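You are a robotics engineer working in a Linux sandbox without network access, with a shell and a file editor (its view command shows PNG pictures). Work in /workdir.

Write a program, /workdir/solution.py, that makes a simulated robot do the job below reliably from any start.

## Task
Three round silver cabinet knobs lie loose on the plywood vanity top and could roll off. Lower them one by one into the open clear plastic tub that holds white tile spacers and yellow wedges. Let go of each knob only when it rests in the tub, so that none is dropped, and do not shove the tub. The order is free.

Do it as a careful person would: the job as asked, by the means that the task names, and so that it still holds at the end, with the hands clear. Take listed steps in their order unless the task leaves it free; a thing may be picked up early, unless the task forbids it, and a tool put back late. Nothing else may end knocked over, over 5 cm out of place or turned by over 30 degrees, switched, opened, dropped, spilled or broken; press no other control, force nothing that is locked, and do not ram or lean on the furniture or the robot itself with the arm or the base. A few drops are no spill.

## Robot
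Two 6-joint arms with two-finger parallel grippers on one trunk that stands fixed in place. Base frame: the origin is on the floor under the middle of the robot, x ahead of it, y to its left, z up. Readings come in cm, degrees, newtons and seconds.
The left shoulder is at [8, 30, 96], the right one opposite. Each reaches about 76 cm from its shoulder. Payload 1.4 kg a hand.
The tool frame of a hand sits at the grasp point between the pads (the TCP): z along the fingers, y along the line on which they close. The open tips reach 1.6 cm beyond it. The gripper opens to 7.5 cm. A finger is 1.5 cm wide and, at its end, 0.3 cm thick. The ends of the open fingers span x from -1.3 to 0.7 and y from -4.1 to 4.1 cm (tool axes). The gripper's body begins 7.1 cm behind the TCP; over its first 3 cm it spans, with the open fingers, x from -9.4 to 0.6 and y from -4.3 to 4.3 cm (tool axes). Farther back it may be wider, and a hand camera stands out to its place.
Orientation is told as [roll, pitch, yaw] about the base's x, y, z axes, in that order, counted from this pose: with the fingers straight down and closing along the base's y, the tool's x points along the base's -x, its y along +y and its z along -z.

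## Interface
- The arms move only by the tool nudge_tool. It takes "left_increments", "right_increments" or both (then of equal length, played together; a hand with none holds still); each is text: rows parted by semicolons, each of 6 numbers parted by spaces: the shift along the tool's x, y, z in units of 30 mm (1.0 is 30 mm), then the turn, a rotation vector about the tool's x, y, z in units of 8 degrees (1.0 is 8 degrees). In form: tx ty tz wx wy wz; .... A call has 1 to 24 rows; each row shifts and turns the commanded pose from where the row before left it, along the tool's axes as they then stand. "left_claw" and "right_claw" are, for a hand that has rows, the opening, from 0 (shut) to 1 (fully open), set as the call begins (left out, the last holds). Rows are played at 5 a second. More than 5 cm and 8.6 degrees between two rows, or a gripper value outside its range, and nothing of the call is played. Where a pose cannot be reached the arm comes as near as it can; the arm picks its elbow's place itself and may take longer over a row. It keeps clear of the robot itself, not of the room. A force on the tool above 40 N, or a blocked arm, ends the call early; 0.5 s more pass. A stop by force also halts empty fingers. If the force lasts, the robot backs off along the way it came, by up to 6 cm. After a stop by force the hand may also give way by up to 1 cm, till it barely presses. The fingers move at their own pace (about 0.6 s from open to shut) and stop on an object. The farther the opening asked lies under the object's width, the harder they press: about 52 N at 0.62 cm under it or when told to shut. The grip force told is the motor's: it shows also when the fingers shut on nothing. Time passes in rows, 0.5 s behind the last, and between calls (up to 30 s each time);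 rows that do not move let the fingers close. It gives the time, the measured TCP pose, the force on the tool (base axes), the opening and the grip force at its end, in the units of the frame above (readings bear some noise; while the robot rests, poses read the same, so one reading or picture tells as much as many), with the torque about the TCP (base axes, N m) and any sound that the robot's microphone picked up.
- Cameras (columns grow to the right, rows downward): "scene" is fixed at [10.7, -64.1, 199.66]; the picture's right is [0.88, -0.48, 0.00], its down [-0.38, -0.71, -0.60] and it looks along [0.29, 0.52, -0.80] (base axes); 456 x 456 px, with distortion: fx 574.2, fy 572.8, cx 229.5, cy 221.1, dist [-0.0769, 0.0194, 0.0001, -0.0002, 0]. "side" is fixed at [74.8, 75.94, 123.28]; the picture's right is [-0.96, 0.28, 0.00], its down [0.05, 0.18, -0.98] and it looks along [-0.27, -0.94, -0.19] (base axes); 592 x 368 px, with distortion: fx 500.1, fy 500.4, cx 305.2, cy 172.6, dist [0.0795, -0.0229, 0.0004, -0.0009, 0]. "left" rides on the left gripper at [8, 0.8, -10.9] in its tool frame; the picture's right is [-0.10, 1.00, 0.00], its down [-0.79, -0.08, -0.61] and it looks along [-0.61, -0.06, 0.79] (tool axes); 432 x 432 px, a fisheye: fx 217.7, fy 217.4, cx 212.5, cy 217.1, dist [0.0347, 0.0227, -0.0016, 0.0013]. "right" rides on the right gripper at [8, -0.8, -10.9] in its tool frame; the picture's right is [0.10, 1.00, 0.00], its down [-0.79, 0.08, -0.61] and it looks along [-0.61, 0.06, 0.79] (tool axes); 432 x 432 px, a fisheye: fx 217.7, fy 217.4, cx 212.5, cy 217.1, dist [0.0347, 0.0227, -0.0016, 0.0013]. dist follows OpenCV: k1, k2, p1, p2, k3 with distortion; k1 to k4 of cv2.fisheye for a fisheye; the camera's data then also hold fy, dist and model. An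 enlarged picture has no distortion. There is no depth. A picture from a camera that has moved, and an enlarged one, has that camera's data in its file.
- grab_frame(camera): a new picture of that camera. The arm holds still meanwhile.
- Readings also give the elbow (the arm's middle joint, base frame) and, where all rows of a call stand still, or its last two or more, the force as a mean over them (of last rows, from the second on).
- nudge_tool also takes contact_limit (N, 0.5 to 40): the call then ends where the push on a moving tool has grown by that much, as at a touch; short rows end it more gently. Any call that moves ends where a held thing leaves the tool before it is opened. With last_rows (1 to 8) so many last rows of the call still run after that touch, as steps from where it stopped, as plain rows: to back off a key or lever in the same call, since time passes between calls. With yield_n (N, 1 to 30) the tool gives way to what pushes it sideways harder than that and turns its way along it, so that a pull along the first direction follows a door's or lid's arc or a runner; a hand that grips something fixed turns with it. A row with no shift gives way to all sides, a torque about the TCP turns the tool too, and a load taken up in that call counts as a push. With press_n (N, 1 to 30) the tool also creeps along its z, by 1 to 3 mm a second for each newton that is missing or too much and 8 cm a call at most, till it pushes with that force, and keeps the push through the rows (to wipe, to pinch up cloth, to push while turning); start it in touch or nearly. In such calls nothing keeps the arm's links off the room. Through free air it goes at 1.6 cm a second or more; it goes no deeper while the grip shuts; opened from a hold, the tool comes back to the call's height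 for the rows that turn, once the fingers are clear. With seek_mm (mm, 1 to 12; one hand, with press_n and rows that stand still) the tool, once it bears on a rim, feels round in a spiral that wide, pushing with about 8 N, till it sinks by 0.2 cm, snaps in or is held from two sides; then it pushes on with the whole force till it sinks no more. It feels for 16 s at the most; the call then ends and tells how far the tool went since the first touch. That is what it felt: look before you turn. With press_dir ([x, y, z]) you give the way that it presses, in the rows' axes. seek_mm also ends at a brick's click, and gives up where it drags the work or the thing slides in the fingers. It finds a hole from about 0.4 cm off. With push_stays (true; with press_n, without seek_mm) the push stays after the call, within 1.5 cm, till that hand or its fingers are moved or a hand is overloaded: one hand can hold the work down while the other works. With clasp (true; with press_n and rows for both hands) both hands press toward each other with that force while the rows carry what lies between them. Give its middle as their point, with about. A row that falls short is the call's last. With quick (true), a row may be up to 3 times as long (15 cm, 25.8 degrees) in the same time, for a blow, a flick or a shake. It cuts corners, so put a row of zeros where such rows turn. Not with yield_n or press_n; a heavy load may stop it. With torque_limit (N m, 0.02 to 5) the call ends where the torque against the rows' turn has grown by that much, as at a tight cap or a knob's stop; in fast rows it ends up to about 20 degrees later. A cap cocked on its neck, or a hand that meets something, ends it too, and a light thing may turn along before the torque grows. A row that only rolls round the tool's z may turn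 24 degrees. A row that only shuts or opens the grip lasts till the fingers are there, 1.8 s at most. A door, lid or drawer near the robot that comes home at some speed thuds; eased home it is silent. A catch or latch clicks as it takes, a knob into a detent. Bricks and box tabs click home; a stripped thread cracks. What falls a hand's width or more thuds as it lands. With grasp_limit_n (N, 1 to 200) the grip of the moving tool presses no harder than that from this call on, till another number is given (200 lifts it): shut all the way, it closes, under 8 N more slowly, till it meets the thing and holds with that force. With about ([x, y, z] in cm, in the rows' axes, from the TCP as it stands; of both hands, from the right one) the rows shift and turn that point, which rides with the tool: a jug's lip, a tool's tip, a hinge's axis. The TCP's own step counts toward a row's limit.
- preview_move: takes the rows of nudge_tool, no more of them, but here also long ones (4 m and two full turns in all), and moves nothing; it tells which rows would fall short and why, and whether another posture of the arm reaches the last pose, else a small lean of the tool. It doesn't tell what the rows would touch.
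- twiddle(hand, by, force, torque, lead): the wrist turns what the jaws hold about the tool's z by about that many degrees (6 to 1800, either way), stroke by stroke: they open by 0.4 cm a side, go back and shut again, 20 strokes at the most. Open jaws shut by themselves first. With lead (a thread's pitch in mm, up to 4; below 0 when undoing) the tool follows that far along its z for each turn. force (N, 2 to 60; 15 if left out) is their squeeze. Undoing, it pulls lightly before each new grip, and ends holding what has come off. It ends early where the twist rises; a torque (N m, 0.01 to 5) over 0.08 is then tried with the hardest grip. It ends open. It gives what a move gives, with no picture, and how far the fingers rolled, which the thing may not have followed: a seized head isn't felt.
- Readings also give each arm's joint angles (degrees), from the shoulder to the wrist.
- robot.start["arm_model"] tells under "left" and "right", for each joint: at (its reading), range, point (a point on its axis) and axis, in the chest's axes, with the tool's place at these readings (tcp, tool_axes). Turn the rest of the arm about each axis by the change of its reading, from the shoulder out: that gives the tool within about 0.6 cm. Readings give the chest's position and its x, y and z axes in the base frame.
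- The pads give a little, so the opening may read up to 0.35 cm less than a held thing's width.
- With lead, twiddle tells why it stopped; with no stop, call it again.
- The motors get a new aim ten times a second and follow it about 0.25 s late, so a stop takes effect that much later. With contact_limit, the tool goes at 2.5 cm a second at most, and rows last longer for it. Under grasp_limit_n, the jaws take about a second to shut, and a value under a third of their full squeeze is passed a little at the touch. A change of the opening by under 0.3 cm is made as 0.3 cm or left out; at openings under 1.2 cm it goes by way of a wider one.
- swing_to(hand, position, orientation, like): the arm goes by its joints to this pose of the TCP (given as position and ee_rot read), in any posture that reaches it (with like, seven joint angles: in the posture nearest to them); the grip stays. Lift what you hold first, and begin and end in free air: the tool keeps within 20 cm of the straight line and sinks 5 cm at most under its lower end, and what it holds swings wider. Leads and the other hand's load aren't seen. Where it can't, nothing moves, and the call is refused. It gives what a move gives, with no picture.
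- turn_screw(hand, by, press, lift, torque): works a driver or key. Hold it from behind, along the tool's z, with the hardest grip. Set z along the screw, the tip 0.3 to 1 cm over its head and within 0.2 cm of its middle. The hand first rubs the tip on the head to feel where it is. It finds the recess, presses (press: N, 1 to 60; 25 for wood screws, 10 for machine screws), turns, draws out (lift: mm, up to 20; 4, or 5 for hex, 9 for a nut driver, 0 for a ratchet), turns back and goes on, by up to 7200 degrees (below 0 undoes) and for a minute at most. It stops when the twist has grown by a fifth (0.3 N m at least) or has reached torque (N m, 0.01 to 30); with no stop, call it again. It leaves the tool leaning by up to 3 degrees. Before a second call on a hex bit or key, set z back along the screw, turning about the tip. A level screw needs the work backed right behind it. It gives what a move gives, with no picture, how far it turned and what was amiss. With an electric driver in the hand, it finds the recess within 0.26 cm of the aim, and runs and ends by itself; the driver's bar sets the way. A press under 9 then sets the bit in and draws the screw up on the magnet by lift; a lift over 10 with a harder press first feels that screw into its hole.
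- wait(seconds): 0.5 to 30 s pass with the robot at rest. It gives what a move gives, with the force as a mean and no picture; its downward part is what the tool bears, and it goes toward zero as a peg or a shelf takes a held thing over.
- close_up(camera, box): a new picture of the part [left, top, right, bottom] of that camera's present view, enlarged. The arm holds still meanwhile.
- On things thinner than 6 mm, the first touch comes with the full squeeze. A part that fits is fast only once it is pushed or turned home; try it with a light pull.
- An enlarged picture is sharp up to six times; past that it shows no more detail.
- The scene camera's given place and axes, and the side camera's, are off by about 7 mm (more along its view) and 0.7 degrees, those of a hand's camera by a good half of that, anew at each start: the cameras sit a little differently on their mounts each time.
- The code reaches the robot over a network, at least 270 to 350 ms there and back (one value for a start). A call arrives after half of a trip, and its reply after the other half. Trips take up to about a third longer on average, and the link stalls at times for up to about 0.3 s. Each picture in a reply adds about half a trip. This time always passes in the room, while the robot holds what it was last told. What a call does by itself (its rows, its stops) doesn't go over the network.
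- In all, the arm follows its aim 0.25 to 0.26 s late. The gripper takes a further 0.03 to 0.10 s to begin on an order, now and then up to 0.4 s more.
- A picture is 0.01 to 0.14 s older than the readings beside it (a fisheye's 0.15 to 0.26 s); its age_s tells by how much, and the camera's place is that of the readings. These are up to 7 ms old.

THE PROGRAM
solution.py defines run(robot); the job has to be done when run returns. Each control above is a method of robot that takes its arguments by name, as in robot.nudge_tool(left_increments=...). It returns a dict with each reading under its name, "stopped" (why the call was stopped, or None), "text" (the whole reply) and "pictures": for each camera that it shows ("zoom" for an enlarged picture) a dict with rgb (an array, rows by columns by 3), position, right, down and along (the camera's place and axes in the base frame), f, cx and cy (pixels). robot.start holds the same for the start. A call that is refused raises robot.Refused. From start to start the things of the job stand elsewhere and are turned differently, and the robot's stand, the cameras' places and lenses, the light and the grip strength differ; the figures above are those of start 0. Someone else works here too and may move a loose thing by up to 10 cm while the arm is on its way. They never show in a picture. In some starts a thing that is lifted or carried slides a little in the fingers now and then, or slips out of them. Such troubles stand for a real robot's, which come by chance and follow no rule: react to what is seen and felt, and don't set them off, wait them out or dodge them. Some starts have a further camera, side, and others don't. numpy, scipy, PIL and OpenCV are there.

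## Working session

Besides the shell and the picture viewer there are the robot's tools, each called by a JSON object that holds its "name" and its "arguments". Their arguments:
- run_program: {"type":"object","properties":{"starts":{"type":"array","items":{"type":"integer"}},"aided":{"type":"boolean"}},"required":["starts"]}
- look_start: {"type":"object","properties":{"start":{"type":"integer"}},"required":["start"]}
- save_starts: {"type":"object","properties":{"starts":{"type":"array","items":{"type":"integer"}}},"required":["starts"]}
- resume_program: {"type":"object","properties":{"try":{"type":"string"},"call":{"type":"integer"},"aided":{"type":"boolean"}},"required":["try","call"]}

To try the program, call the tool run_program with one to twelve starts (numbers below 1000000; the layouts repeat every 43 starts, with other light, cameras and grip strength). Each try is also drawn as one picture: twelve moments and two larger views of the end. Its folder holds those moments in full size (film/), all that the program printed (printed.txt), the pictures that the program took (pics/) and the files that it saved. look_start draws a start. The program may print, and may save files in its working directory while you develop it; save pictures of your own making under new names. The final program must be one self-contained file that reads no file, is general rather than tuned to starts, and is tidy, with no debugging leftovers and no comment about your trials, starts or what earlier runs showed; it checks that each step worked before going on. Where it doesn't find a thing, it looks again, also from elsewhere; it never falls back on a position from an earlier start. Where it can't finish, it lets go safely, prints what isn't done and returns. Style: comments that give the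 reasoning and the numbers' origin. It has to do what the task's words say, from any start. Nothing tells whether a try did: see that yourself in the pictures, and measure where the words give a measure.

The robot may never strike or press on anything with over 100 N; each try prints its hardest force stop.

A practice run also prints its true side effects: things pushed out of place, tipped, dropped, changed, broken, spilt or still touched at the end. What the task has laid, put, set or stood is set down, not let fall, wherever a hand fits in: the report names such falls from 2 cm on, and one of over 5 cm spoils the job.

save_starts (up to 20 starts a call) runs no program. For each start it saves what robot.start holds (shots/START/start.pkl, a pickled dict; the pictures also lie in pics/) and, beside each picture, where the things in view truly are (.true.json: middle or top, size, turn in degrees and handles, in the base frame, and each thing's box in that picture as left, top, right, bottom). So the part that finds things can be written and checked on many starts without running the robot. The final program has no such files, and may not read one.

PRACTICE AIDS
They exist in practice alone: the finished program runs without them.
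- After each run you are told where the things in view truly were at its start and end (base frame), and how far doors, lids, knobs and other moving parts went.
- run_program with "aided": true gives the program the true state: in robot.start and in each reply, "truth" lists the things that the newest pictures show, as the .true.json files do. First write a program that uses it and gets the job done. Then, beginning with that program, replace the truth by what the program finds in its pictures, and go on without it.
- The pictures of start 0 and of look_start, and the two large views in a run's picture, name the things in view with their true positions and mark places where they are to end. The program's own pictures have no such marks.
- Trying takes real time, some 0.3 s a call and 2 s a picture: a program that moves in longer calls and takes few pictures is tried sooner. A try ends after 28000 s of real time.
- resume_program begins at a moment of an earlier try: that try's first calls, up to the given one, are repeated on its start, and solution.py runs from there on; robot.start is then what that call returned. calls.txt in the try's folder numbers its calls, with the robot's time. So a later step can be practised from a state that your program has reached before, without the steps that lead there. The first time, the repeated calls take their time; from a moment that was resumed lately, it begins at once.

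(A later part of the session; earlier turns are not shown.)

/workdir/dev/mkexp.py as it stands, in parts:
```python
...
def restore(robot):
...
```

```bash
cd /workdir; cat src/e_job.py
```

```text
# ---------------------------------------------------------------------------------------- the job

KNOB_MATCH = 0.3  # a knob scores 0.4 to 0.65, the edges of other things up to 0.25
TUB_MATCH = 0.27  # 0.4 to 0.7 with all wedges in place; under 0.25 the fit may be a centimetre off
CREEP = 0.16  # three times the hand's scatter fore and aft; a touch of under 1 N slides it so far ahead
STALL = 1.6  # friction alone holds the hand up to 1 cm above its command
ROUNDS = 18  # three knobs, a push for each, and room for setbacks


def apart(one, other):
    return np.linalg.norm((one.place(KNOB_MIDDLE) - other.place(KNOB_MIDDLE))[:2])


def count_near(knob, others, distance):
    return sum(apart(knob, other) < distance for other in others)


def on_pads(knob, slack=0.0):
    """Whether a knob, given in the hand's frame, lies where the pads take it, or within the slack of that.

    A standing knob's rim is only 0.4 cm up, where the pads' corners are 0.5 cm wide."""
    x, y, z = grip_point(knob)
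    return x < slack - 0.13 and z < slack + 0.03 and x > z - 1.0 and abs(y) < 0.45


def right_width(knob, width):
    """Closed on that knob, the fingers read up to 0.35 cm too little; on its taper, still less."""
    return (KNOB_PROFILE[-1, 1] if endwise(knob) else KNOB_WIDTH) - 0.45 < width < KNOB_WIDTH + 0.25


class Job:
    def __init__(self, robot):
        self.scene = Camera(robot, "scene")
        self.arms = [Arm(robot, name) for name in ("left", "right")]
        self.room = Room()
        self.hidden = []  # the loose knobs that only a hand camera has seen
        self.visits = []  # the knobs that an arm has gone for, where they stood then
        self.misses = []  # those of them that it did not find there

    @property
    def missing(self):
        return max(KNOB_COUNT - len(self.room.stowed) - len(self.room.loose), 0)

    def run(self):
        for _ in range(ROUNDS):
            try:
                if self.room.box is None:
                    self.park()
                self.survey()
                arm, knob, push = self.choose()
                if arm is None:
                    break
                self.visits.append(copy.copy(knob))
                if push:
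                    self.push(arm, knob, push)
                else:
                    self.pick(arm, knob)
                    self.stow(arm)
            except Setback as setback:
                print(f"Setback: {setback}.")
            finally:
                for arm in self.arms:
                    self.withdraw(arm)
        self.report()

    def report(self):
        print(f"{len(self.room.stowed)} of {KNOB_COUNT} knobs were set down in the tub.")
        for knob in self.room.loose:
            print(f"Not done: a knob is still on the vanity, at x {knob.at[0]:.0f}, y {knob.at[1]:.0f}.")
        if self.room.tub is None:
            print("Not done: the tub was not found.")
        elif self.missing:
            print("Not done: a knob is neither set down nor on the vanity. If it slipped, it may lie in the tub.")

    # Moving

    def park(self):
        for arm in self.arms:
            measured = arm.find_fingers()
            # The hands start just in front of the vanity's edge and below it, so they rise first.
            for via in (arm.hand.moved(UP * (arm.gate.at - arm.hand.at)), arm.gate, arm.home):
                arm.move(via, step=3)
            if not measured:
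                arm.find_fingers()
            note("mount", arm.name, measured, arm.mount.at - arm.told_mount.at)

    def travel(self, arm, goal):
        for via in plan_route(arm, self.room, goal):
            note("via", arm.name, via)
            arm.doubt = max(arm.doubt, min(ARM_DOUBT, arm.doubt + 0.1 * np.linalg.norm(via.at - arm.hand.at)))
            arm.move(via, step=3 if arm.held is None else 2)
            arm.settle(via.at, 0.8)

    def rise(self, arm, height):
        """Up, and away from a wall next to them, until the fingers and their load are so high over the vanity."""
        bottom = arm.hand.at[2] if arm.held is None else min(arm.hand.at[2], lowest_point(arm.hand @ arm.held))
        if bottom < TOP + height - 0.5:
            goal = arm.linkage.raised(arm.hand, TOP + height - bottom).moved(self.room.berth(arm.hand.at))
            arm.move(goal)
            arm.settle(goal.at, 0.8)

    def get_clear(self, arm):
        in_tub = self.room.inside_tub(arm.hand.at) > -2.5 and arm.hand.at[2] > TOP + 1
        self.rise(arm, TUB_HEIGHT + RIM_HOVER if in_tub else PICK_HOVER)

    def withdraw(self, arm):
        for _ in range(3):
            try:
                if self.room.box is not None and np.linalg.norm(arm.hand.at - arm.home.at) > 6:
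                    self.get_clear(arm)
                    self.travel(arm, arm.home)
                return
            except Setback as setback:
                print(f"Setback: {setback}.")

    # Finding things from afar

    def survey(self):
        """Find the box, the tub and the loose knobs; with the hand cameras what the scene camera lacks."""
        view = self.scene.look()
        rough, _ = find_box(view)
        box, quality = find_box(self.scene.close_up(rough.at + BOX_HEIGHT * UP, 14))
        if self.room.box is None or quality > 0.5:  # 0.7 to 0.9 with the whole lid in sight
            self.room.box = box
        note("box", box, quality)
        self.find_tub(self.scene, view)
        earlier, self.room.loose = self.room.loose, []
        self.find_knobs(self.scene, view)
        # A knob that the scene camera doesn't show stays on the list until a hand finds it gone.
        self.hidden = [knob for knob in earlier if not count_near(knob, self.room.loose, 4.5)][: self.missing]
        self.room.loose += self.hidden
        for outwards, arm in itertools.product((-25, 10), self.arms):
            if self.room.tub is not None and not self.missing:
                return
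            self.look_around(arm, outwards)

    def look_around(self, arm, outwards):
        """From high above the front edge, with the fingers out of its way, a hand camera sees all the top."""
        try:
            self.travel(arm, arm.outstretched(outwards, 36, 27, 46))
            view = arm.look()
            if self.room.tub is None:
                self.find_tub(arm, view)
            self.hidden += self.find_knobs(arm, view)
        except Setback as setback:
            print(f"Setback: {setback}.")
        self.withdraw(arm)

    def find_tub(self, camera, view):
        known = self.room.tub
        guesses = guess_tub(view, known)
        if not guesses:
            return False
        near = camera.close_up(guesses[0].place(TubShape.middle), 11)
        tub, quality = match_tub(near, guesses, self.room.stowed, tilt=0.7)
        tub = on_vanity(near, tub, TubShape.middle)
        note("tub", camera.name, tub, quality)
        # Knobs shift and hide the wedges, so the first sight holds unless the tub has clearly been moved.
        if known is None or not tub_stayed(view, known) or (quality > 0.4 and tub.angle_to(known) > 12):
            self.room.tub = tub
        return True

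    def find_knobs(self, camera, view):
        """Check knob-like blobs in close-ups until no knob is missing; gives the new ones."""
        found = []
        guesses = [guess for guess in knob_candidates(view) if self.room.inside_tub(guess.at) < 0]
        for rank, guess in enumerate(guesses):
            # Even with all knobs in the tub, the likeliest blob is checked.
            if rank and not self.missing:
                break
            # A knob that has rolled up to the tub mirrors it and merges with it, so it ranks and scores lower.
            beside_tub = self.room.off_tub(guess.at) < BERTH
            if rank >= 10 and not beside_tub:
                continue
            near = camera.close_up(guess.place(KNOB_MIDDLE), 7)
            if camera is self.scene:
                knob, quality = match_knob(near, attitudes(guess), 1.2)
                knob = on_vanity(near, knob, KNOB_MIDDLE)
            else:  # the hand's slant is in doubt, so the knob's size tells the range better
                knob, quality = match_knob(near, attitudes(guess), 1.2, (0.88, 1.0, 1.12))
                knob = resting(knob)
            note("candidate", camera.name, knob, quality)
            matches = quality > KNOB_MATCH + (-0.03 if beside_tub else 0.03)
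            known = count_near(knob, self.room.loose, 2.5 if camera is self.scene else 5)
            refuted = count_near(knob, self.misses, 1.5) >= 2
            if matches and not known and not refuted and self.room.inside_tub(knob.place(KNOB_WAIST)) < 0:
                self.room.loose.append(knob)
                found.append(knob)
        return found

    # Deciding

    def ways(self):
        """For each loose knob: the arms and pushes that may serve, with their ratings of the spots."""
        model = Pose.standing(0, 0)
        held = grip_pose(model, aimed(0, PICK_TILT)).inverse() @ model
        drops = {arm: plan_drops(arm, self.room, held, SPOTS).score for arm in self.arms}

        def rating(score, taker):
            # Near a knob the hand knows the box and the tub only through the scene camera: 0.4 cm less well.
            return np.minimum(score - 0.4, drops[taker]) + 0.1 * (score - ROOMY)

        for knob in self.room.loose:
            ways = [(arm, None, rating(plan_pick(arm, self.room, knob).score, arm)) for arm in self.arms]
            if max(way[2].max() for way in ways) < 0.6:
                for arm, taker in itertools.permutations(self.arms):
                    push = plan_push(arm, taker, self.room, knob)
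                    ways.append((arm, push, rating(push.score, taker) - 0.2))
            note("ways", knob, [(way[0].name, way[1] and way[1].strokes, round(float(way[2].max()), 2)) for way in ways])
            if any(np.isfinite(way[2].max()) for way in ways):
                yield knob, ways

    def choose(self):
        """The next arm and knob, and the push if that knob first has to be brought into reach."""
        tasks = list(self.ways()) if self.room.tub is not None and self.room.loose else []
        if not tasks:
            return None, None, None
        tasks = tasks[:KNOB_COUNT]
        spots = allot([np.max([way[2] for way in ways], axis=0) for _, ways in tasks])
        choices = []
        for (knob, ways), spot in zip(tasks, spots):
            arm, push, _ = max(ways, key=lambda way: (way[2][spot], way[2].max()))
            # A knob that gave trouble waits, and far spots come first, so that no hand reaches over a knob.
            tries = count_near(knob, self.visits, 2)
            reach = np.linalg.norm(self.room.tub.place(SPOTS[spot]) - arm.linkage.base)
            note("task", knob, arm.name, push and push.strokes, SPOTS[spot], tries, reach)
            choices.append(((-tries, push is not None, reach), (arm, knob, push)))
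        return max(choices, key=lambda choice: choice[0])[1]

    # Taking a knob

    def match_near(self, arm, knob, reach):
        view = arm.close_up(knob.place(KNOB_MIDDLE), 2.2 + reach)
        seen, quality = match_knob(view, [knob], reach, 1 + np.linspace(-0.12, 0.12, 5))
        if quality < KNOB_MATCH + 0.05:
            # It may have rolled or toppled. Among so many guesses, chance matches score a little higher.
            other, score = match_knob(view, attitudes(knob), reach, (0.92, 1.0, 1.08))
            note("other", other, score, quality)
            seen, quality = max((seen, quality), (other, score - 0.05), key=by_score)
        note("sight", arm.name, seen, quality, arm.hand)
        if quality < KNOB_MATCH:
            self.miss(knob)
        return seen

    def miss(self, knob):
        self.room.loose.remove(knob)
        self.misses.append(self.visits[-1])
        raise Setback("the knob is not where it was")

    def sight_knob(self, arm, knob, reach):
        """Look at a knob on the vanity, and correct its pose and the hand's height and slant."""
        seen = self.match_near(arm, knob, reach)
        if self.room.inside_tub(seen.place(KNOB_WAIST)) > 1 + arm.doubt:  # it shows through the wall
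            self.miss(knob)
        found = arm.learn(seen)
        knob.at, knob.axes = found.at, found.axes

    def align_with_scene(self, arm, knob):
        """Find the hand's error by the tub, if that is near, or else by a knob that the scene camera has placed."""
        if (self.room.off_tub(knob.at) < BERTH + 1 and self.sight_tub(arm)) or knob in self.hidden:
            return
        seen = self.match_near(arm, knob, arm.doubt + 1)
        nearest = min(self.room.loose, key=lambda other: apart(other, seen))
        if apart(nearest, seen) > 2 and count_near(knob, self.visits, 1) == 1:
            # So great an error may as well be a knob that has been moved since.
            if match_knob(self.scene.close_up(nearest.place(KNOB_MIDDLE), 7), [nearest], 0.5)[1] < KNOB_MATCH:
                raise Setback("the knob may have been moved")
        arm.learn(seen, nearest)
        note("learnt", arm.offset, np.degrees(Rotation.from_matrix(arm.twist).as_rotvec()))
        for other in self.arms:
            if other.doubt == SCENE_DOUBT:
                other.offset, other.doubt = arm.offset * [1, 1, 0], 2.5

    def plan_pick(self, arm, knob, axes):
        plan = plan_pick(arm, self.room, knob, axes)
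        note("pick", arm.name, plan.hand, plan.score)
        if not np.isfinite(plan.score):
            raise Setback("the knob is out of this arm's reach after all")
        return plan

    def approach(self, arm, knob, axes=None):
        """Bring the open fingers down on either side of the knob."""
        arm.open(PICK_OPENING)
        hover = self.plan_pick(arm, knob, axes).hover
        lookout = plan_lookout(arm, self.room, hover, (0, 3, 6, 9))
        if not np.allclose(lookout.at, hover.at):
            self.travel(arm, lookout)
            self.align_with_scene(arm, knob)
        for attempt in range(3):
            plan = self.plan_pick(arm, knob, axes)
            if attempt and np.linalg.norm(plan.hover.at - arm.hand.at) < 3 and plan.hover.angle_to(arm.hand) < 10:
                break
            self.travel(arm, plan.hover)
            if attempt == 0:
                self.align_with_scene(arm, knob)
            self.sight_knob(arm, knob, arm.doubt + 2.5)
        # At half the height the tips are still above the knob, and its place is seen to a millimetre.
        self.hover_over(arm, knob, grip_pose(knob, plan.hand.axes).towards(plan.hover, 0.5))
        self.straddle(arm, knob, plan.hand.axes)

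    def hover_over(self, arm, knob, goal):
        arm.move(goal)
        arm.settle(np.r_[goal.at[:2], arm.hand.at[2]], 0.25)
        self.sight_knob(arm, knob, 1.2)

    def straddle(self, arm, knob, axes):
        """Set the fingertips down beside the knob. They don't slide on the vanity, so they aim from above it."""
        for _ in range(4):
            self.hover_over(arm, knob, arm.linkage.raised(grip_pose(knob, axes), 1.2))
            goal = grip_pose(knob, axes)
            arm.move(goal)
            arm.settle(goal.at, 0.22)
            self.sight_knob(arm, knob, 1.0)
            note("rim", grip_point(arm.hand.inverse() @ knob), arm.hand.at - grip_pose(knob, axes).at, arm.lead)
            if on_pads(arm.hand.inverse() @ knob):
                return
        raise Setback("the fingers did not get round the knob")

    def push(self, arm, knob, push):
        self.approach(arm, knob, push.axes)
        for stroke in range(push.strokes):
            if stroke:
                self.straddle(arm, knob, push.axes)
            arm.settle(arm.hand.at + 0.25 * UP, 0.15)  # or the fingertips would stick on the vanity
            touch = arm.hand.at + (PICK_OPENING - KNOB_WIDTH) / 2 * push.way
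            goal = touch + STROKE * push.way
            arm.shift(goal - arm.hand.at)
            arm.settle(goal, 0.5)
            knob.at = knob.at + max((arm.hand.at - touch) @ push.way, 0) * push.way
            self.sight_knob(arm, knob, 1.8)
        arm.move(grip_pose(knob, push.axes))

    def sight_held(self, arm):
        """Measure how the knob sits in the fingers; it may have slid, or swung square to the pads."""
        knob, closing = arm.hand @ arm.held, arm.hand.axes[:, 1]
        guesses = [knob]
        if endwise(arm.held):
            swing = np.cross(knob.axes[:, 2], closing) * np.sign(knob.axes[:, 2] @ closing)
            guesses.append(knob.turned_about(knob.place(KNOB_WAIST), spun(swing)))
        seen, quality = match_knob(arm.close_up(knob.place(KNOB_MIDDLE), 3.2), guesses, 0.8, (0.95, 1.0, 1.05))
        held = arm.hand.inverse() @ seen
        note("held", grip_point(held), np.degrees(np.arccos(seen.axes[:, 2] @ knob.axes[:, 2])), quality, arm.width)
        # The fingers hide part of the outline, so less of a match will do if it lies midway between them.
        if quality > 0.8 * KNOB_MATCH and abs(grip_point(held)[1]) < 0.3:
            arm.held = held

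    def pick(self, arm, knob):
        self.approach(arm, knob)
        arm.shut(SOFT_GRIP)
        note("shut", arm.width)
        # The pads give 0.05 cm more under the firm grip. More than that, and a low rim is creeping off them.
        least = arm.width - 0.09 if stands(knob) else 0

        def holds(held):
            return arm.width > least and right_width(held, arm.width)

        if holds(arm.hand.inverse() @ knob):
            arm.shut(FIRM_GRIP)
            note("shut", arm.width)
        if not holds(arm.hand.inverse() @ knob):
            arm.open(PICK_OPENING)
            raise Setback("the fingers did not close squarely on the knob")
        arm.held = arm.hand.inverse() @ knob
        self.room.loose.remove(knob)
        self.rise(arm, 2)
        self.sight_held(arm)
        if not holds(arm.held) or not on_pads(arm.held, 0.15):
            self.set_back(arm)
            raise Setback("the grip was too poor to carry the knob")

    # Setting it down

    def descend(self, arm, floor):
        """Lower the held knob until it bears on something, and tell its height over the floor then.

        The force readings are too coarse to feel a touch, and the stretched arm wavers up and down by
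        half a centimetre. But fore and aft it is steady, until a touch bends the soft wrist."""
        ahead = unit(arm.hand.axes[:, 2] * [1, 1, 0])
        leads = []
        while True:
            gap = lowest_point(arm.hand @ arm.held) - floor
            leads.append(arm.lead @ ahead)
            creep = np.median(leads) - leads[-1]
            note("lower", arm.hand.at, arm.lead, gap, creep)
            if gap < -2:  # deeper than the spacers give
                return np.inf
            # Where no touch is expected yet, it takes a clearer sign.
            if creep > CREEP * np.interp(gap, [0.2, 0.6], [1, 1.6]) or arm.lead[2] < -STALL:
                return gap
            arm.shift(-np.clip(gap / 3, 0.2, 1.0) * UP)

    def set_back(self, arm):
        """Put the held knob down on the vanity, straight below."""
        self.descend(arm, TOP)
        arm.open(PICK_OPENING)

    def sight_tub(self, arm):
        """Correct the hand's pose by the wedges, if they are seen well enough where they are expected."""
        seen, quality = match_tub(arm.look(), [self.room.tub], self.room.stowed, tilt=3)
        note("tub sight", seen, quality, self.room.tub, arm.hand, arm.doubt)
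        reach = arm.doubt + 0.9  # the last sight may have been that much off too
        if quality < TUB_MATCH or np.linalg.norm(seen.at - self.room.tub.at) > reach:
            return False
        arm.doubt = reach
        self.room.tub = arm.learn(seen, self.room.tub)
        note("learnt", arm.offset, np.degrees(Rotation.from_matrix(arm.twist).as_rotvec()))
        return True

    def choose_spot(self, arm, barred):
        rating = plan_drops(arm, self.room, arm.held, SPOTS).score
        for spot in barred:
            rating = rating - 0.5 * crowding(SPOTS, spot)
        others = [np.max([way[2] for way in ways], axis=0) for _, ways in self.ways()]
        if not np.isfinite(rating.max()):
            raise Setback("no spot in the tub is in reach")
        return SPOTS[allot([rating] + others[: KNOB_COUNT - 1])[0]]

    def plan_drop(self, arm, spot):
        """The best way to set the held knob down at the spot or next to it, and the height of its support."""
        near = SPOTS[np.linalg.norm((SPOTS - spot)[:, :2], axis=1) < 1.1]
        plans = plan_drops(arm, self.room, arm.held, near)
        best = np.argmax(plans.score - 0.8 * np.linalg.norm(near - spot, axis=1))
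        note("drop", near[best], plans.hand[best], plans.hover[best], plans.score[best])
        if not np.isfinite(plans.score[best]):
            raise Setback("the spot in the tub is out of reach after all")
        return plans.hand[best], plans.hover[best], TOP + near[best][2]

    def look_into_tub(self, arm, spot):
        """Right above the tub the camera looks past the wedges, so the hand first looks from short of it."""
        _, hover, _ = self.plan_drop(arm, spot)
        self.travel(arm, plan_lookout(arm, self.room, hover, (8, 6, 4, 0)))
        self.sight_held(arm)
        return self.sight_tub(arm)

    def lower_into_tub(self, arm, spot, tolerance):
        for attempt in range(3):
            goal, hover, floor = self.plan_drop(arm, spot)
            if attempt and np.linalg.norm(hover.at - arm.hand.at) < 1.5 and hover.angle_to(arm.hand) < 12:
                break
            self.travel(arm, hover)
            self.sight_tub(arm)
        for share in (0.9, 0.6, 0.35):
            via = goal.towards(hover, share)
            arm.move(via, step=0.7)
            arm.settle(np.r_[via.at[:2], arm.hand.at[2]], 0.25)
            if share < 0.9:
                self.sight_tub(arm)
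        self.sight_held(arm)
        if self.descend(arm, floor) > tolerance:
            raise Setback("the knob did not come to rest on the wedges")

    def stow(self, arm):
        origin, barred = arm.linkage.raised(arm.hand, 3), []
        # The touch comes within 0.4 cm of the expected height, unless the wedges have been shifted.
        for tolerance in (0.4, 0.55, 0.7, 0.85):
            try:
                barred.append(self.choose_spot(arm, barred))
                if self.look_into_tub(arm, barred[-1]):
                    barred[-1] = self.choose_spot(arm, barred[:-1])  # the hand's error is known better now
                elif len(barred) == 1 and not tub_stayed(self.scene.look(), self.room.tub):
                    raise Setback("the tub is not seen where it was")
                self.lower_into_tub(arm, barred[-1], tolerance)
                break
            except Setback as setback:
                if arm.held is None:
                    raise
                print(f"Setback: {setback}.")
            # Back where the knob came from, the arm is out of the cameras' way.
            self.get_clear(arm)
            self.travel(arm, origin)
            tub = self.room.tub
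            if not self.find_tub(self.scene, self.scene.look()):
                self.find_tub(arm, arm.look())
            if self.room.tub is not tub:
                barred = []
        else:
            self.set_back(arm)
            raise Setback("the knob had to be set back on the vanity")
        knob = arm.hand @ arm.held
        arm.open(RELEASE_OPENING)
        self.room.stowed.append(self.room.tub.inverse() @ knob)
        self.get_clear(arm)
        self.sight_stowed(arm, knob)
        note("look", self.scene.close_up(self.room.tub.at, 11) and 0)

    def sight_stowed(self, arm, knob):
        """See where the knob just released has settled, so that the next ones keep off it."""
        level = UP * (lowest_point(knob) - TOP)
        guesses = [guess.moved(level) for guess in attitudes(knob)]
        seen, quality = match_knob(arm.close_up(knob.place(KNOB_MIDDLE), 4), guesses, 1.2, (0.95, 1.0, 1.05))
        note("stowed", knob, seen, quality)
        if quality > KNOB_MATCH and apart(seen, knob) < 2.5:
            self.room.stowed[-1] = self.room.tub.inverse() @ seen


def run(robot):
    Job(robot).run()
```

```bash
cd /workdir; cat src/z_dev.py dev/mkexp.py dev/x7.py dev/pl.sh dev/w1.py dev/ed.py; ls runs | tail -30; ls runs/028_start18
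```

```text
import pickle as _pickle, traceback as _tb, time as _time, builtins as _bi
np.set_printoptions(precision=2, suppress=True, linewidth=200)
_LOG = []
_TXT = open("notes.txt", "w")
def _say(*a): _bi.print(*a, file=_TXT, flush=True)
def print(*a): _say(">>", *a); _bi.print(*a)
def _fmt(a):
    if isinstance(a, Pose):
        z = a.axes[:, 2]
        if z[2] > 0.9: return "<%s yaw%.0f ax%s>" % (a.at, bearing(a.axes[:, 0]), np.degrees(z[:2]).round(1))
        return "<%s h%.0f t%.1f>" % (a.at, bearing(z), math.degrees(math.acos(np.clip(-z[2], -1, 1))))
    if isinstance(a, (float, np.floating)): return "%.2f" % a
    return str(a)
def note(*args):
    _LOG.append(("note", args[0], [(a.at.copy(), a.axes.copy()) if isinstance(a, Pose) else a for a in args[1:]]))
    _say("   ", *map(_fmt, args))
class _Spy:
    def __init__(self, robot):
        self._r, self.start, self.Refused, self.n = robot, robot.start, robot.Refused, 0
        _LOG.append(("start", {}, robot.start))
    def __getattr__(self, name):
        def call(**kw):
            r = getattr(self._r, name)(**kw); self.n += 1
            _LOG.append((name, kw, r))
            if r.get("pictures") and "truth" in r:
                _say("#%d" % self.n, kw.get("camera"), [(t["name"][:3], t["centre"], t.get("tilt") if "knob" in t["name"] else t.get("yaw")) for t in r["truth"] if "knob" in t["name"] or "tub" in t["name"]])
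            elif r.get("pictures"): _say("#%d" % self.n, kw.get("camera"))
            odd = [l for l in r["text"].split("\n") if not l.startswith(("left_", "right_", "chest", "clock", "left joints allow", "right joints allow")) and l.strip()]
            if name == "nudge_tool" and (odd or r.get("stopped")): _say("#%d" % self.n, "TEXT", r.get("clock"), r.get("stopped"), odd)
            return r
        return call
_run = run
def run(robot):
    try: _run(_Spy(robot))
    except Exception: print("CRASH", _tb.format_exc())
    finally: _pickle.dump(_LOG, open("log.pkl", "wb"))
"""mkexp.py RUN CALL expfile: build a solution.py that resumes at CALL with the job state of a replay (dev only)"""
from replay import *
import base64,glob
run,upto,exp=sys.argv[1],int(sys.argv[2]),sys.argv[3]
state={}
def patch(m,job,r):
    def snap():
        P=lambda p:None if p is None else (p.at.tolist(),p.axes.tolist())
        if 'room' in state: return
        state['room']=dict(tub=P(job.room.tub),box=P(job.room.box),loose=[P(k) for k in job.room.loose],stowed=[P(k) for k in job.room.stowed])
        state['arms']=[dict(reading=P(a.reading),command=P(last[a.name]),mount=P(a.mount),held=P(a.held),offset=a.offset.tolist(),twist=a.twist.tolist(),doubt=a.doubt,width=a.width) for a in job.arms]
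    last={a.name:a.command for a in job.arms}
    for arm in job.arms:
        def wrap(arm=arm,play=arm.play):
            def f(rows,**o):
                try: play(rows,**o)
                except Stop: snap(); raise
                except Exception: last[arm.name]=arm.command; raise
                last[arm.name]=arm.command
            return f
        arm.play=wrap()
    for c in job.arms+[job.scene]:
        for nm in ('look','close_up'):
            def wrap(g=getattr(c,nm)):
                def f(*a):
                    try: return g(*a)
                    except Stop: snap(); raise
                return f
            setattr(c,nm,wrap())
m,job,r=replay(run,upto,patch=patch)
start=dict(r.start); start.pop('truth',None); start['pictures']={k:{**v,'rgb':np.zeros_like(v['rgb'])} for k,v in start['pictures'].items()}
import zlib
blob=base64.b64encode(zlib.compress(pickle.dumps((start,state)))).decode()
src=''.join(open(f).read() for f in sorted(glob.glob('/workdir/src/[a-e]_*.py')))
src+='''
def restore(robot):
    import pickle,base64,zlib
    start,state=pickle.loads(zlib.decompress(base64.b64decode("%s")))
    robot.start=start; job=Job(robot); P=lambda p:None if p is None else Pose(*p); R=state['room']
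    job.room.tub,job.room.box=P(R['tub']),P(R['box']); job.room.loose=[P(k) for k in R['loose']]; job.room.stowed=[P(k) for k in R['stowed']]
    for a,s in zip(job.arms,state['arms']):
        a.reading,a.command,a.mount,a.held=[P(s[k]) for k in ('reading','command','mount','held')]
        a.offset,a.twist,a.doubt,a.width=np.array(s['offset']),np.array(s['twist']),s['doubt'],s['width']
    return job
'''%blob
src+=open(exp).read()+open('/workdir/src/z_dev.py').read()
open('/workdir/solution.py','w').write(src); print(len(blob),state['room'].keys())


_stow, _n = Job.stow, [0]
def _toppling_stow(self, arm):
    if stands(arm.hand @ arm.held) and _n[0] < 3:
        _n[0] += 1
        self.rise(arm, 6)
        h = arm.hand; tilt = math.degrees(math.acos(-h.axes[2, 2]))
        goal = Pose(h.at, aimed(bearing(h.axes[:, 2]), tilt + 32))
        try:
            if arm.reaches(Pose.stack([goal]), 0)[0] and self.room.clearance(arm, Pose.stack([goal]), hand_balls(4.6))[0] > 1: arm.move(goal)
        finally:
            arm.open(4.6)
        raise Setback("TEST released over the vanity")
    _stow(self, arm)
Job.stow = _toppling_stow
#!/bin/sh
# compact log: truth only when it changes; no candidates unless asked
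python - "$@" <<'P'
import sys,re,glob
d=sorted(glob.glob('/workdir/runs/*'+sys.argv[1]))[-1]; skip=sys.argv[2].split(',') if len(sys.argv)>2 else ['candidate','option']
last=set(); n=''
for l in open(d+'/notes.txt'):
    l=l.rstrip()
    m=re.match(r'#(\d+) (scene|left|right|None)(.*)',l)
    if m:
        n=m.group(1); items=re.findall(r"\('(...)', \[(.*?)\], (.*?)\)",m.group(3)); new=[i for i in items if i not in last]
        last|=set(items)
        if new: print('  TRUE',' '.join('%s[%s]%s'%i for i in new))
        continue
    if 'TEXT' in l and ' None ["' in l and 'out of reach' not in l and 'sound' not in l and l.count('"')<=2 and "joints allow" in l and l.rstrip().endswith(']"]'): continue
    w=l.split()
    if w and w[0] in skip: continue
    print(n,re.sub(r' +',' ',l)[:210])
P
"""near-wall planning: feasibility and true clearance"""
from replay import *
m,job,r=replay(sys.argv[1],int(sys.argv[2]),sol=rundir(sys.argv[1])+'/solution.py')
m2=load('/workdir/solution.py'); j=m2.Job(Mock(calls(sys.argv[1]),0)); P=lambda p:m2.Pose(p.at,p.axes)
j.room.tub,j.room.box=P(job.room.tub),P(job.room.box); room=j.room
print('tub',room.tub.at,m2.bearing(room.tub.axes[:,0]),'box',room.box.at)
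for ang in range(90,271,22):
    d=m2.turned('Z',ang)[:,0]; s=np.linspace(5,15,200); p=room.tub.at+s[:,None]*d
    p=p[np.argmin(np.abs(room.inside_tub(p)+1.3))]; nrm=m2.bearing(m2.way_out(room.off_tub,p,5))
    out=[]
    for way in [(0,0)]+[(nrm+h,110.6) for h in (0,30,45,60,90,135,180)]:
        k=m2.toppled(m2.Pose.standing(*p[:2]),*way); k=k.moved((p-k.place(m2.KNOB_RIM))*[1,1,0])
        room.loose=[k]
        plans=[(m2.plan_pick(a,room,k),a) for a in j.arms]; pl,a=max(plans,key=lambda x:x[0].score)
        if np.isfinite(pl.score):
            room.loose=[]; g=room.clearance(a,pl.hand.line_to(pl.hover,0.5,4),m2.hand_balls(4.6)).min()
            z=pl.hand.axes[:,2]; c=abs(pl.hand.axes[:,1]@k.axes[:,2])/.936
            out.append('%s h%+3.0f t%.0f sk%2.0f g%.1f s%+.1f'%(a.name[0],(m2.bearing(z)-nrm)%360-180,np.degrees(np.arccos(-z[2])),np.degrees(np.arcsin(min(c,1))),g,pl.score))
        else: out.append('%-26s'%'-')
    print(ang,'n%4.0f'%nrm,' | '.join(out))
def sub(p,old,new):
    p='/workdir/src/'+p; s=open(p).read(); assert s.count(old)==1,(p,old,s.count(old)); open(p,'w').write(s.replace(old,new))
def between(p,a,b,new):
    p='/workdir/src/'+p; s=open(p).read(); assert s.count(a)==1,(a,s.count(a)); i=s.index(a); j=s.index(b,i) if b else len(s); open(p,'w').write(s[:i]+new+s[j:])
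A,B,C,D,E='a_head.py','b_vision.py','c_arm.py','d_plan.py','e_job.py'
020_start0
020_start14
020_start16
020_start7
021_start0
021_start14
021_start16
021_start19
021_start6
021_start9
022_start14
023_start14
024_start0
025_start14
026_start14
026_start19
026_start5
026_start9
027_start1
027_start10
027_start2
027_start3
027_start4
027_start8
028_start11
028_start12
028_start13
028_start15
028_start17
028_start18
calls.txt
film
film.png
log.pkl
notes.txt
pics
printed.txt
solution.py
```

```bash
cd /workdir; dev/pl.sh 028_start18 candidate,via,lower,option | sed -n 1,200p | cut -c1-190 | awk '{ if ($1+0>=95 || $1=="TRUE") print }' | head -120
```

```text
  TRUE cab[48.8, 29.8, 90.8]0 cle[58.9, 2.8, 93.5]111.0 cab[42.8, -5.6, 90.8]0 cab[44.2, 9.8, 90.8]0
  TRUE cab[48.8, 29.9, 92.2]2
  TRUE cab[55.9, 7.9, 101.8]12
  TRUE cab[61.6, 1.4, 101.9]12
  TRUE cab[61.7, 1.4, 99.3]10
  TRUE cab[61.7, 1.3, 97.2]8
  TRUE cab[62.0, 1.3, 93.9]7
  TRUE cab[45.0, -4.4, 90.9]0
95  ways <[45.61 -5.25 89.6 ] yaw-0 ax[ 0. -0.]> [('left', None, 1.18), ('right', None, 1.31)]
95  ways <[44.9 9.07 89.6 ] yaw0 ax[0. 0.]> [('left', None, 1.18), ('right', None, 1.3)]
95  task <[45.61 -5.25 89.6 ] yaw-0 ax[ 0. -0.]> right None [ 1.5 -0. 3.12] 0 62.74
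95  task <[44.9 9.07 89.6 ] yaw0 ax[0. 0.]> left None [-1.5 2.4 3.07] 0 60.17
95  pick right <[45.55 -5.29 89.6 ] h32 t40.0> 2.50
95  pick right <[45.55 -5.29 89.6 ] h32 t40.0> 2.50
100  sight right <[45.52 -5.2 89.63] yaw-0 ax[0.1 0.1]> 0.57 <[45.76 -5.25 96.09] h31 t48.3>
100  learnt [ 0.42 -1.02 0.06] [ 0.81 0.45 -0.88]
101  sight right <[45.6 -5.25 89.6 ] yaw-0 ax[ 0.1 -0.1]> 0.57 <[45.83 -5.31 96.06] h31 t48.4>
101  pick right <[45.55 -5.29 89.6 ] h32 t40.0> 2.50
103  sight right <[45.55 -5.21 89.62] yaw-0 ax[ 0. -0.]> 0.58 <[45.89 -5.11 92.81] h32 t44.2>
105  sight right <[45.52 -5.11 89.57] yaw-0 ax[0. 0.]> 0.47 <[45.69 -5.13 91.22] h32 t42.1>
108  sight right <[45.58 -5.04 89.59] yaw-0 ax[-0.2 -0.2]> 0.48 <[45.5 -5.19 89.78] h32 t40.2>
108  rim [-0.24 0.08 -0.07] [-0.02 -0.11 0.19] [-0.17 0.14 -0.55]
108  shut 3.10
108  shut 3.02
  TRUE cab[45.1, -4.3, 92.2]2
112  held [-0.25 0. -0.08] 0.51 0.43 3.02
112  ways <[44.9 9.07 89.6 ] yaw0 ax[0. 0.]> [('left', None, 1.18), ('right', None, 1.3)]
112  drop [ 0.75 -0. 3.02] <[59.38 2.53 92.91] h21 t44.5> <[ 59.3 2.47 100.69] h22 t51.7> 1.34
112 #113 TEXT 181.7 stopped in row 5 (right hand): the held thing left the tool; the commanded pose is now the measured one ['stopped in row 5 (right hand): the held thing left the tool; the
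112 >> Setback: a knob slipped out of the fingers.
  TRUE cab[51.1, -1.0, 90.7]109
117  box <[ 49. -21. 89.6] yaw95 ax[0. 0.]> 0.67
118  tub scene <[60.17 0.62 89.6 ] yaw111 ax[0. 0.]> 0.54
118  stayed 71.44 0.00
123  ways <[44.9 9.07 89.6 ] yaw0 ax[0. 0.]> [('left', None, 1.18), ('right', None, 1.3)]
123  ways <[50.68 -1.72 91.22] h-8 t69.4> [('left', None, -2.43), ('right', None, -2.28), ('left', 1, -2.41), ('right', 0, -inf)]
123  task <[44.9 9.07 89.6 ] yaw0 ax[0. 0.]> right None [ 0.75 -0. 3.02] 0 62.58
123  task <[50.68 -1.72 91.22] h-8 t69.4> right None [-3. 0.8 3.24] 0 61.15
123  pick right <[44.85 9.02 89.6 ] h45 t40.0> 2.48
123  pick right <[44.85 9.02 89.6 ] h45 t40.0> 2.48
127  sight right <[44.75 9.01 89.79] yaw0 ax[0. 0.]> 0.60 <[45.26 9.03 96.08] h44 t46.8>
127  learnt [ 0.57 -0.95 -0.11] [ 0.9 0.59 -0.98]
128  sight right <[44.88 9.05 89.61] yaw0 ax[0. 0.]> 0.59 <[45.4 9.09 95.89] h44 t46.8>
128  pick right <[44.83 9. 89.6 ] h45 t40.0> 2.49
130  sight right <[44.84 9.1 89.63] yaw-0 ax[0.1 0. ]> 0.59 <[45.06 9.3 93.25] h45 t43.9>
132  sight right <[44.78 9.02 89.65] yaw-0 ax[0.2 0.3]> 0.57 <[44.86 9.21 91.51] h45 t42.0>
136  sight right <[44.9 9.13 89.52] yaw-0 ax[-0.3 -0.5]> 0.54 <[44.65 8.94 89.74] h45 t40.0>
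136  rim [-0.35 -0.04 0.05] [-0.19 -0.14 0.21] [-0.12 -0.01 -0.86]
138  sight right <[44.93 9.11 89.71] yaw-0 ax[-0.2 -0.1]> 0.54 <[44.76 9.02 89.93] h45 t40.0>
141  sight right <[45.01 9.06 89.58] yaw-0 ax[-0.1 -0.1]> 0.52 <[44.82 9.02 89.84] h45 t39.9>
141  rim [-0.22 -0.11 0. ] [-0.14 0.01 0.26] [0.26 0.28 0.47]
141  shut 2.66
141 >> Setback: the fingers did not close squarely on the knob.
  TRUE cab[44.1, 9.9, 90.9]0
149  box <[ 49. -21. 89.6] yaw95 ax[0. 0.]> 0.67
150  tub scene <[60.18 0.62 89.6 ] yaw111 ax[0. 0.]> 0.54
150  stayed 71.44 0.00
155  ways <[44.79 9.13 89.6 ] yaw-0 ax[ 0. -0.]> [('left', None, 1.18), ('right', None, 1.31)]
155  ways <[50.68 -1.72 91.22] h-8 t69.4> [('left', None, -2.43), ('right', None, -2.28), ('left', 1, -2.41), ('right', 0, -inf)]
155  task <[44.79 9.13 89.6 ] yaw-0 ax[ 0. -0.]> right None [ 0.75 -0. 3.02] 1 62.58
155  task <[50.68 -1.72 91.22] h-8 t69.4> right None [-3. 0.8 3.24] 0 61.15
155  pick right <[50.97 -1.79 90.08] h17 t42.5> -1.48
159  sight right <[50.73 -2.13 90.83] h-8 t70.0> 0.41 <[ 51.2 -1.58 102.58] h19 t49.4>
159  learnt [ 0.52 -0.53 0.19] [ 0.98 0.97 -1.04]
159  pick right <[50.97 -1.79 90.08] h17 t42.5> -1.48
161  sight right <[50.92 -1.48 91.19] h-8 t69.9> 0.47 <[51.28 -1.39 96.82] h19 t49.3>
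161  learnt [ 0.28 -0.76 0.21] [ 0.98 0.97 -1.04]
162  sight right <[50.65 -1.73 91.24] h-8 t69.8> 0.46 <[51.04 -1.63 96.83] h19 t49.3>
162  pick right <[50.94 -1.81 90.08] h17 t42.5> -1.48
164  sight right <[50.63 -1.65 91.29] h-9 t70.5> 0.45 <[50.97 -1.78 93.47] h19 t45.9>
166  sight right <[50.73 -1.57 91.17] h-8 t69.8> 0.47 <[50.97 -1.71 91.48] h18 t43.9>
169  sight right <[50.78 -1.57 91.22] h-8 t69.3> 0.51 <[51.08 -1.66 90.09] h18 t42.2>
169  rim [-0.71 0.02 -0.68] [ 0.02 -0. 0.02] [ 0.08 -0.1 -0.26]
169  shut 2.81
169  shut 2.81
169 #173 TEXT 275.7 stopped in row 3 (right hand): the held thing left the tool; the commanded pose is now the measured one ['stopped in row 3 (right hand): the held thing left the tool; the
169 >> Setback: a knob slipped out of the fingers.
  TRUE cab[62.3, 1.4, 93.9]7 cle[59.9, 3.1, 93.5]110.0 cab[52.3, -0.7, 90.7]109
180  box <[ 49. -21. 89.6] yaw95 ax[0. 0.]> 0.67
181  tub scene <[60.46 1.19 89.6 ] yaw111 ax[0. 0.]> 0.48
181  stayed 70.12 0.00
234  ways <[44.79 9.13 89.6 ] yaw0 ax[0. 0.]> [('left', None, 1.18), ('right', None, 1.31)]
234  ways <[53.21 -8.93 91.22] h37 t69.4> [('left', None, -inf), ('right', None, -1.95), ('left', 0, -inf), ('right', 0, -inf)]
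234  task <[44.79 9.13 89.6 ] yaw0 ax[0. 0.]> right None [ 0.75 -0. 3.02] 1 62.58
234  task <[53.21 -8.93 91.22] h37 t69.4> right None [ 1.5 -4. 3.18] 0 66.65
234  pick right <[53.42 -8.73 90.08] h17 t42.5> -1.18
234  pick right <[53.42 -8.73 90.08] h17 t42.5> -1.18
242  other <[52.91 -6.2 93.19] h40 t69.6> 0.20 0.18
242  sight right <[52.08 -6.78 93.47] h38 t69.2> 0.18 <[53.77 -8.62 96.04] h17 t49.1>
242 >> Setback: the knob is not where it was.
247  box <[ 49. -21. 89.6] yaw95 ax[0. 0.]> 0.67
248  tub scene <[60.46 1.19 89.6 ] yaw111 ax[0. 0.]> 0.47
248  stayed 70.25 0.00
275  ways <[44.79 9.13 89.6 ] yaw0 ax[0. 0.]> [('left', None, 1.18), ('right', None, 1.31)]
275  ways <[51.24 -2.62 91.22] h50 t69.4> [('left', None, -inf), ('right', None, -inf), ('left', 0, -inf), ('right', 0, -inf)]
275  task <[44.79 9.13 89.6 ] yaw0 ax[0. 0.]> right None [ 0.75 -0. 3.02] 1 62.58
275  pick right <[44.74 9.08 89.6 ] h45 t40.0> 2.50
275  pick right <[44.74 9.08 89.6 ] h45 t40.0> 2.50
280  sight right <[44.45 9.31 89.91] yaw0 ax[0.2 0.3]> 0.60 <[45.29 9. 95.93] h44 t46.9>
280  learnt [ 0.6 -0.97 -0.14] [ 0.93 0.71 -1. ]
281  sight right <[44.78 9.12 89.6 ] yaw0 ax[0.1 0.2]> 0.60 <[45.61 8.79 95.62] h44 t47.2>
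281  pick right <[44.73 9.08 89.6 ] h45 t40.0> 2.50
283  sight right <[44.73 9.1 89.62] yaw0 ax[ 0.2 -0. ]> 0.61 <[44.96 9.26 93.16] h45 t44.0>
285  sight right <[44.7 9.08 89.61] yaw0 ax[0.3 0.3]> 0.55 <[44.8 9.24 91.4 ] h45 t42.0>
288  sight right <[44.86 9.17 89.57] yaw-0 ax[-0.4 -0.5]> 0.54 <[44.59 8.99 89.77] h45 t40.1>
288  rim [-0.37 -0.07 0.05] [-0.22 -0.13 0.2 ] [-0.32 0.15 -0.53]
290  sight right <[44.92 9.12 89.7 ] yaw0 ax[-0.1 -0.1]> 0.54 <[44.74 9.1 90. ] h45 t40.2>
296  sight right <[44.95 9.07 89.52] yaw0 ax[-0. -0.1]> 0.54 <[44.89 9.16 89.81] h45 t40.1>
296  rim [-0.06 -0.11 -0.1 ] [-0.01 0.14 0.28] [-0.15 0.13 -0.34]
298  sight right <[45.01 9.02 89.68] yaw-0 ax[-0. -0.1]> 0.54 <[44.93 9.16 89.95] h45 t40.3>
301  sight right <[45.01 9.02 89.58] yaw-0 ax[-0.1 0. ]> 0.53 <[44.95 9.05 89.76] h45 t40.2>
301  rim [-0.16 -0.06 -0.15] [-0.01 0.07 0.18] [ 0.01 -0.04 0.54]
301  shut 2.92
301  shut 2.88
  TRUE cab[44.1, 9.9, 92.5]2
306  held [-0.17 -0.01 -0.17] 0.54 0.40 2.88
306  ways <[51.24 -2.62 91.22] h50 t69.4> [('left', None, -inf), ('right', None, -inf), ('left', 0, -inf), ('right', 0, -inf)]
306  drop [ 1.5 -0. 3.12] <[59.19 3.28 92.92] h31 t41.5> <[ 59.11 3.23 100.6 ] h31 t48.7> 1.35
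306 #307 TEXT 529.8 stopped in row 6 (right hand): the held thing left the tool; the commanded pose is now the measured one ['stopped in row 6 (right hand): the held thing left the tool; the
306 >> Setback: a knob slipped out of the fingers.
```

```bash
cd /workdir; sed -n 100,135p runs/028_start18/calls.txt | cut -c1-150; sed -n 165,200p runs/028_start18/calls.txt | cut -c1-150
```

```text
100 161.2 s close_up
101 161.9 s close_up
102 164.1 s nudge_tool
103 164.4 s close_up
104 165.9 s nudge_tool
105 166.3 s close_up
106 167.8 s nudge_tool
107 169.0 s nudge_tool
108 169.3 s close_up
109 172.1 s nudge_tool
110 173.5 s nudge_tool
111 175.0 s nudge_tool
112 175.3 s close_up
113 181.7 s nudge_tool
114 183.8 s nudge_tool
115 189.3 s nudge_tool
116 189.6 s grab_frame
117 190.3 s close_up
118 191.2 s close_up
119 191.8 s close_up
120 192.9 s close_up
121 194.0 s close_up
122 195.0 s close_up
123 196.1 s close_up
124 200.6 s nudge_tool
125 204.3 s nudge_tool
126 208.0 s nudge_tool
127 208.3 s close_up
128 209.1 s close_up
129 211.0 s nudge_tool
130 211.3 s close_up
131 213.1 s nudge_tool
132 213.4 s close_up
133 215.0 s nudge_tool
134 216.3 s nudge_tool
135 217.3 s nudge_tool
165 264.0 s nudge_tool
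166 264.3 s close_up
167 266.0 s nudge_tool
168 267.0 s nudge_tool
169 267.4 s close_up
170 270.3 s nudge_tool
171 271.8 s nudge_tool
172 273.2 s nudge_tool
173 275.7 s nudge_tool
174 278.4 s nudge_tool
175 279.6 s nudge_tool
176 282.1 s nudge_tool
177 283.5 s nudge_tool
178 288.8 s nudge_tool
179 289.1 s grab_frame
180 289.8 s close_up
181 290.6 s close_up
182 291.3 s close_up
183 292.4 s close_up
184 293.4 s close_up
185 294.6 s close_up
186 295.7 s close_up
187 296.8 s close_up
188 297.9 s close_up
189 298.9 s close_up
190 300.0 s close_up
191 301.0 s close_up
192 307.4 s nudge_tool
193 307.8 s grab_frame
194 308.3 s close_up
195 309.9 s close_up
196 311.4 s close_up
197 313.0 s close_up
198 314.6 s close_up
199 316.1 s close_up
200 317.7 s close_up
```

```bash
cd /workdir; cat > dev/exp_run.py <<'E'


def run(robot):
    restore(robot).run()
E
cd dev && python mkexp.py 028_start18 178 exp_run.py; cd ..; python -m pyflakes solution.py
```

```text
Setback: a knob slipped out of the fingers.
Setback: a knob slipped out of the fingers.
Setback: the fingers did not close squarely on the knob.
Setback: a knob slipped out of the fingers.
8836 dict_keys(['tub', 'box', 'loose', 'stowed'])
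python3.13: No module named pyflakes
```

{"name": "resume_program", "arguments": {"try": "028_start18", "call": 178, "aided": true}}

```text
start 18: the program ran to its end; ended at 515 s after 157 calls; force stops 0; side effects: none; picture: runs/029_start18/film.png
truly, at the start (base frame, cm): cabinet knob middle [48.8, 29.8, 90.8], turned 71.0 degrees; clear plastic tub middle [58.9, 2.8, 93.5], turned 111.0 degrees; cabinet knob middle [42.8, -5.6, 90.8], turned 133.0 degrees; cabinet knob middle [44.2, 9.8, 90.8], turned -16.0 degrees; construction screw middle [45.9, -19.5, 90.4], turned -88.0 degrees; construction screw middle [45.9, -19.5, 91.2], turned 92.0 degrees; construction screw middle [45.9, -19.5, 92.0], turned -88.0 degrees; construction screw middle [45.9, -19.5, 92.8], turned 91.0 degrees; construction screw middle [47.0, -20.1, 90.4], turned 92.0 degrees; construction screw middle [45.9, -19.5, 93.6], turned -88.0 degrees; construction screw middle [47.0, -20.1, 91.2], turned -88.0 degrees; construction screw middle [47.0, -20.1, 92.0], turned 92.0 degrees; construction screw middle [47.0, -20.1, 92.8], turned -88.0 degrees; construction screw middle [47.0, -20.1, 93.6], turned 91.0 degrees; construction screw middle [48.0, -19.4, 90.4], turned -89.0 degrees; construction screw middle [48.0, -19.4, 91.2], turned 92.0 degrees
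truly, at the end (base frame, cm): cabinet knob middle [62.3, 1.4, 93.9], turned 22.0 degrees; clear plastic tub middle [59.9, 3.1, 93.5], turned 110.0 degrees; cabinet knob middle [58.3, 0.6, 93.6], turned -34.0 degrees; cabinet knob middle [59.2, 5.4, 93.8], turned -59.0 degrees; construction screw middle [45.9, -19.5, 93.6], turned -88.0 degrees; construction screw middle [47.0, -20.1, 93.6], turned 91.0 degrees; bit holder middle [48.6, -21.5, 94.7], turned -88.0 degrees; construction screw middle [48.0, -19.4, 93.6], turned -89.0 degrees; screw box middle [48.5, -19.7, 98.0], turned -88.0 degrees; construction screw middle [49.0, -20.0, 93.6], turned 92.0 degrees; screw box lid middle [48.5, -19.7, 107.3], turned to -0.0 degrees (shut 0.0, open 168.0); construction screw middle [50.0, -19.3, 93.6], turned -88.0 degrees; construction screw middle [51.1, -19.9, 93.6], turned 92.0 degrees
truly, parts that move: left chest top drawer slides from 0 (shut) to 412 (open) mm: 0 at the start, 0 to 0 on the way, 0 at the end; screw box lid turns from 0 (shut) to 168 (open) degrees: -0 at the start, -0 to -0 on the way, -0 at the end
Setback: a knob slipped out of the fingers.
3 of 3 knobs were set down in the tub.
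```

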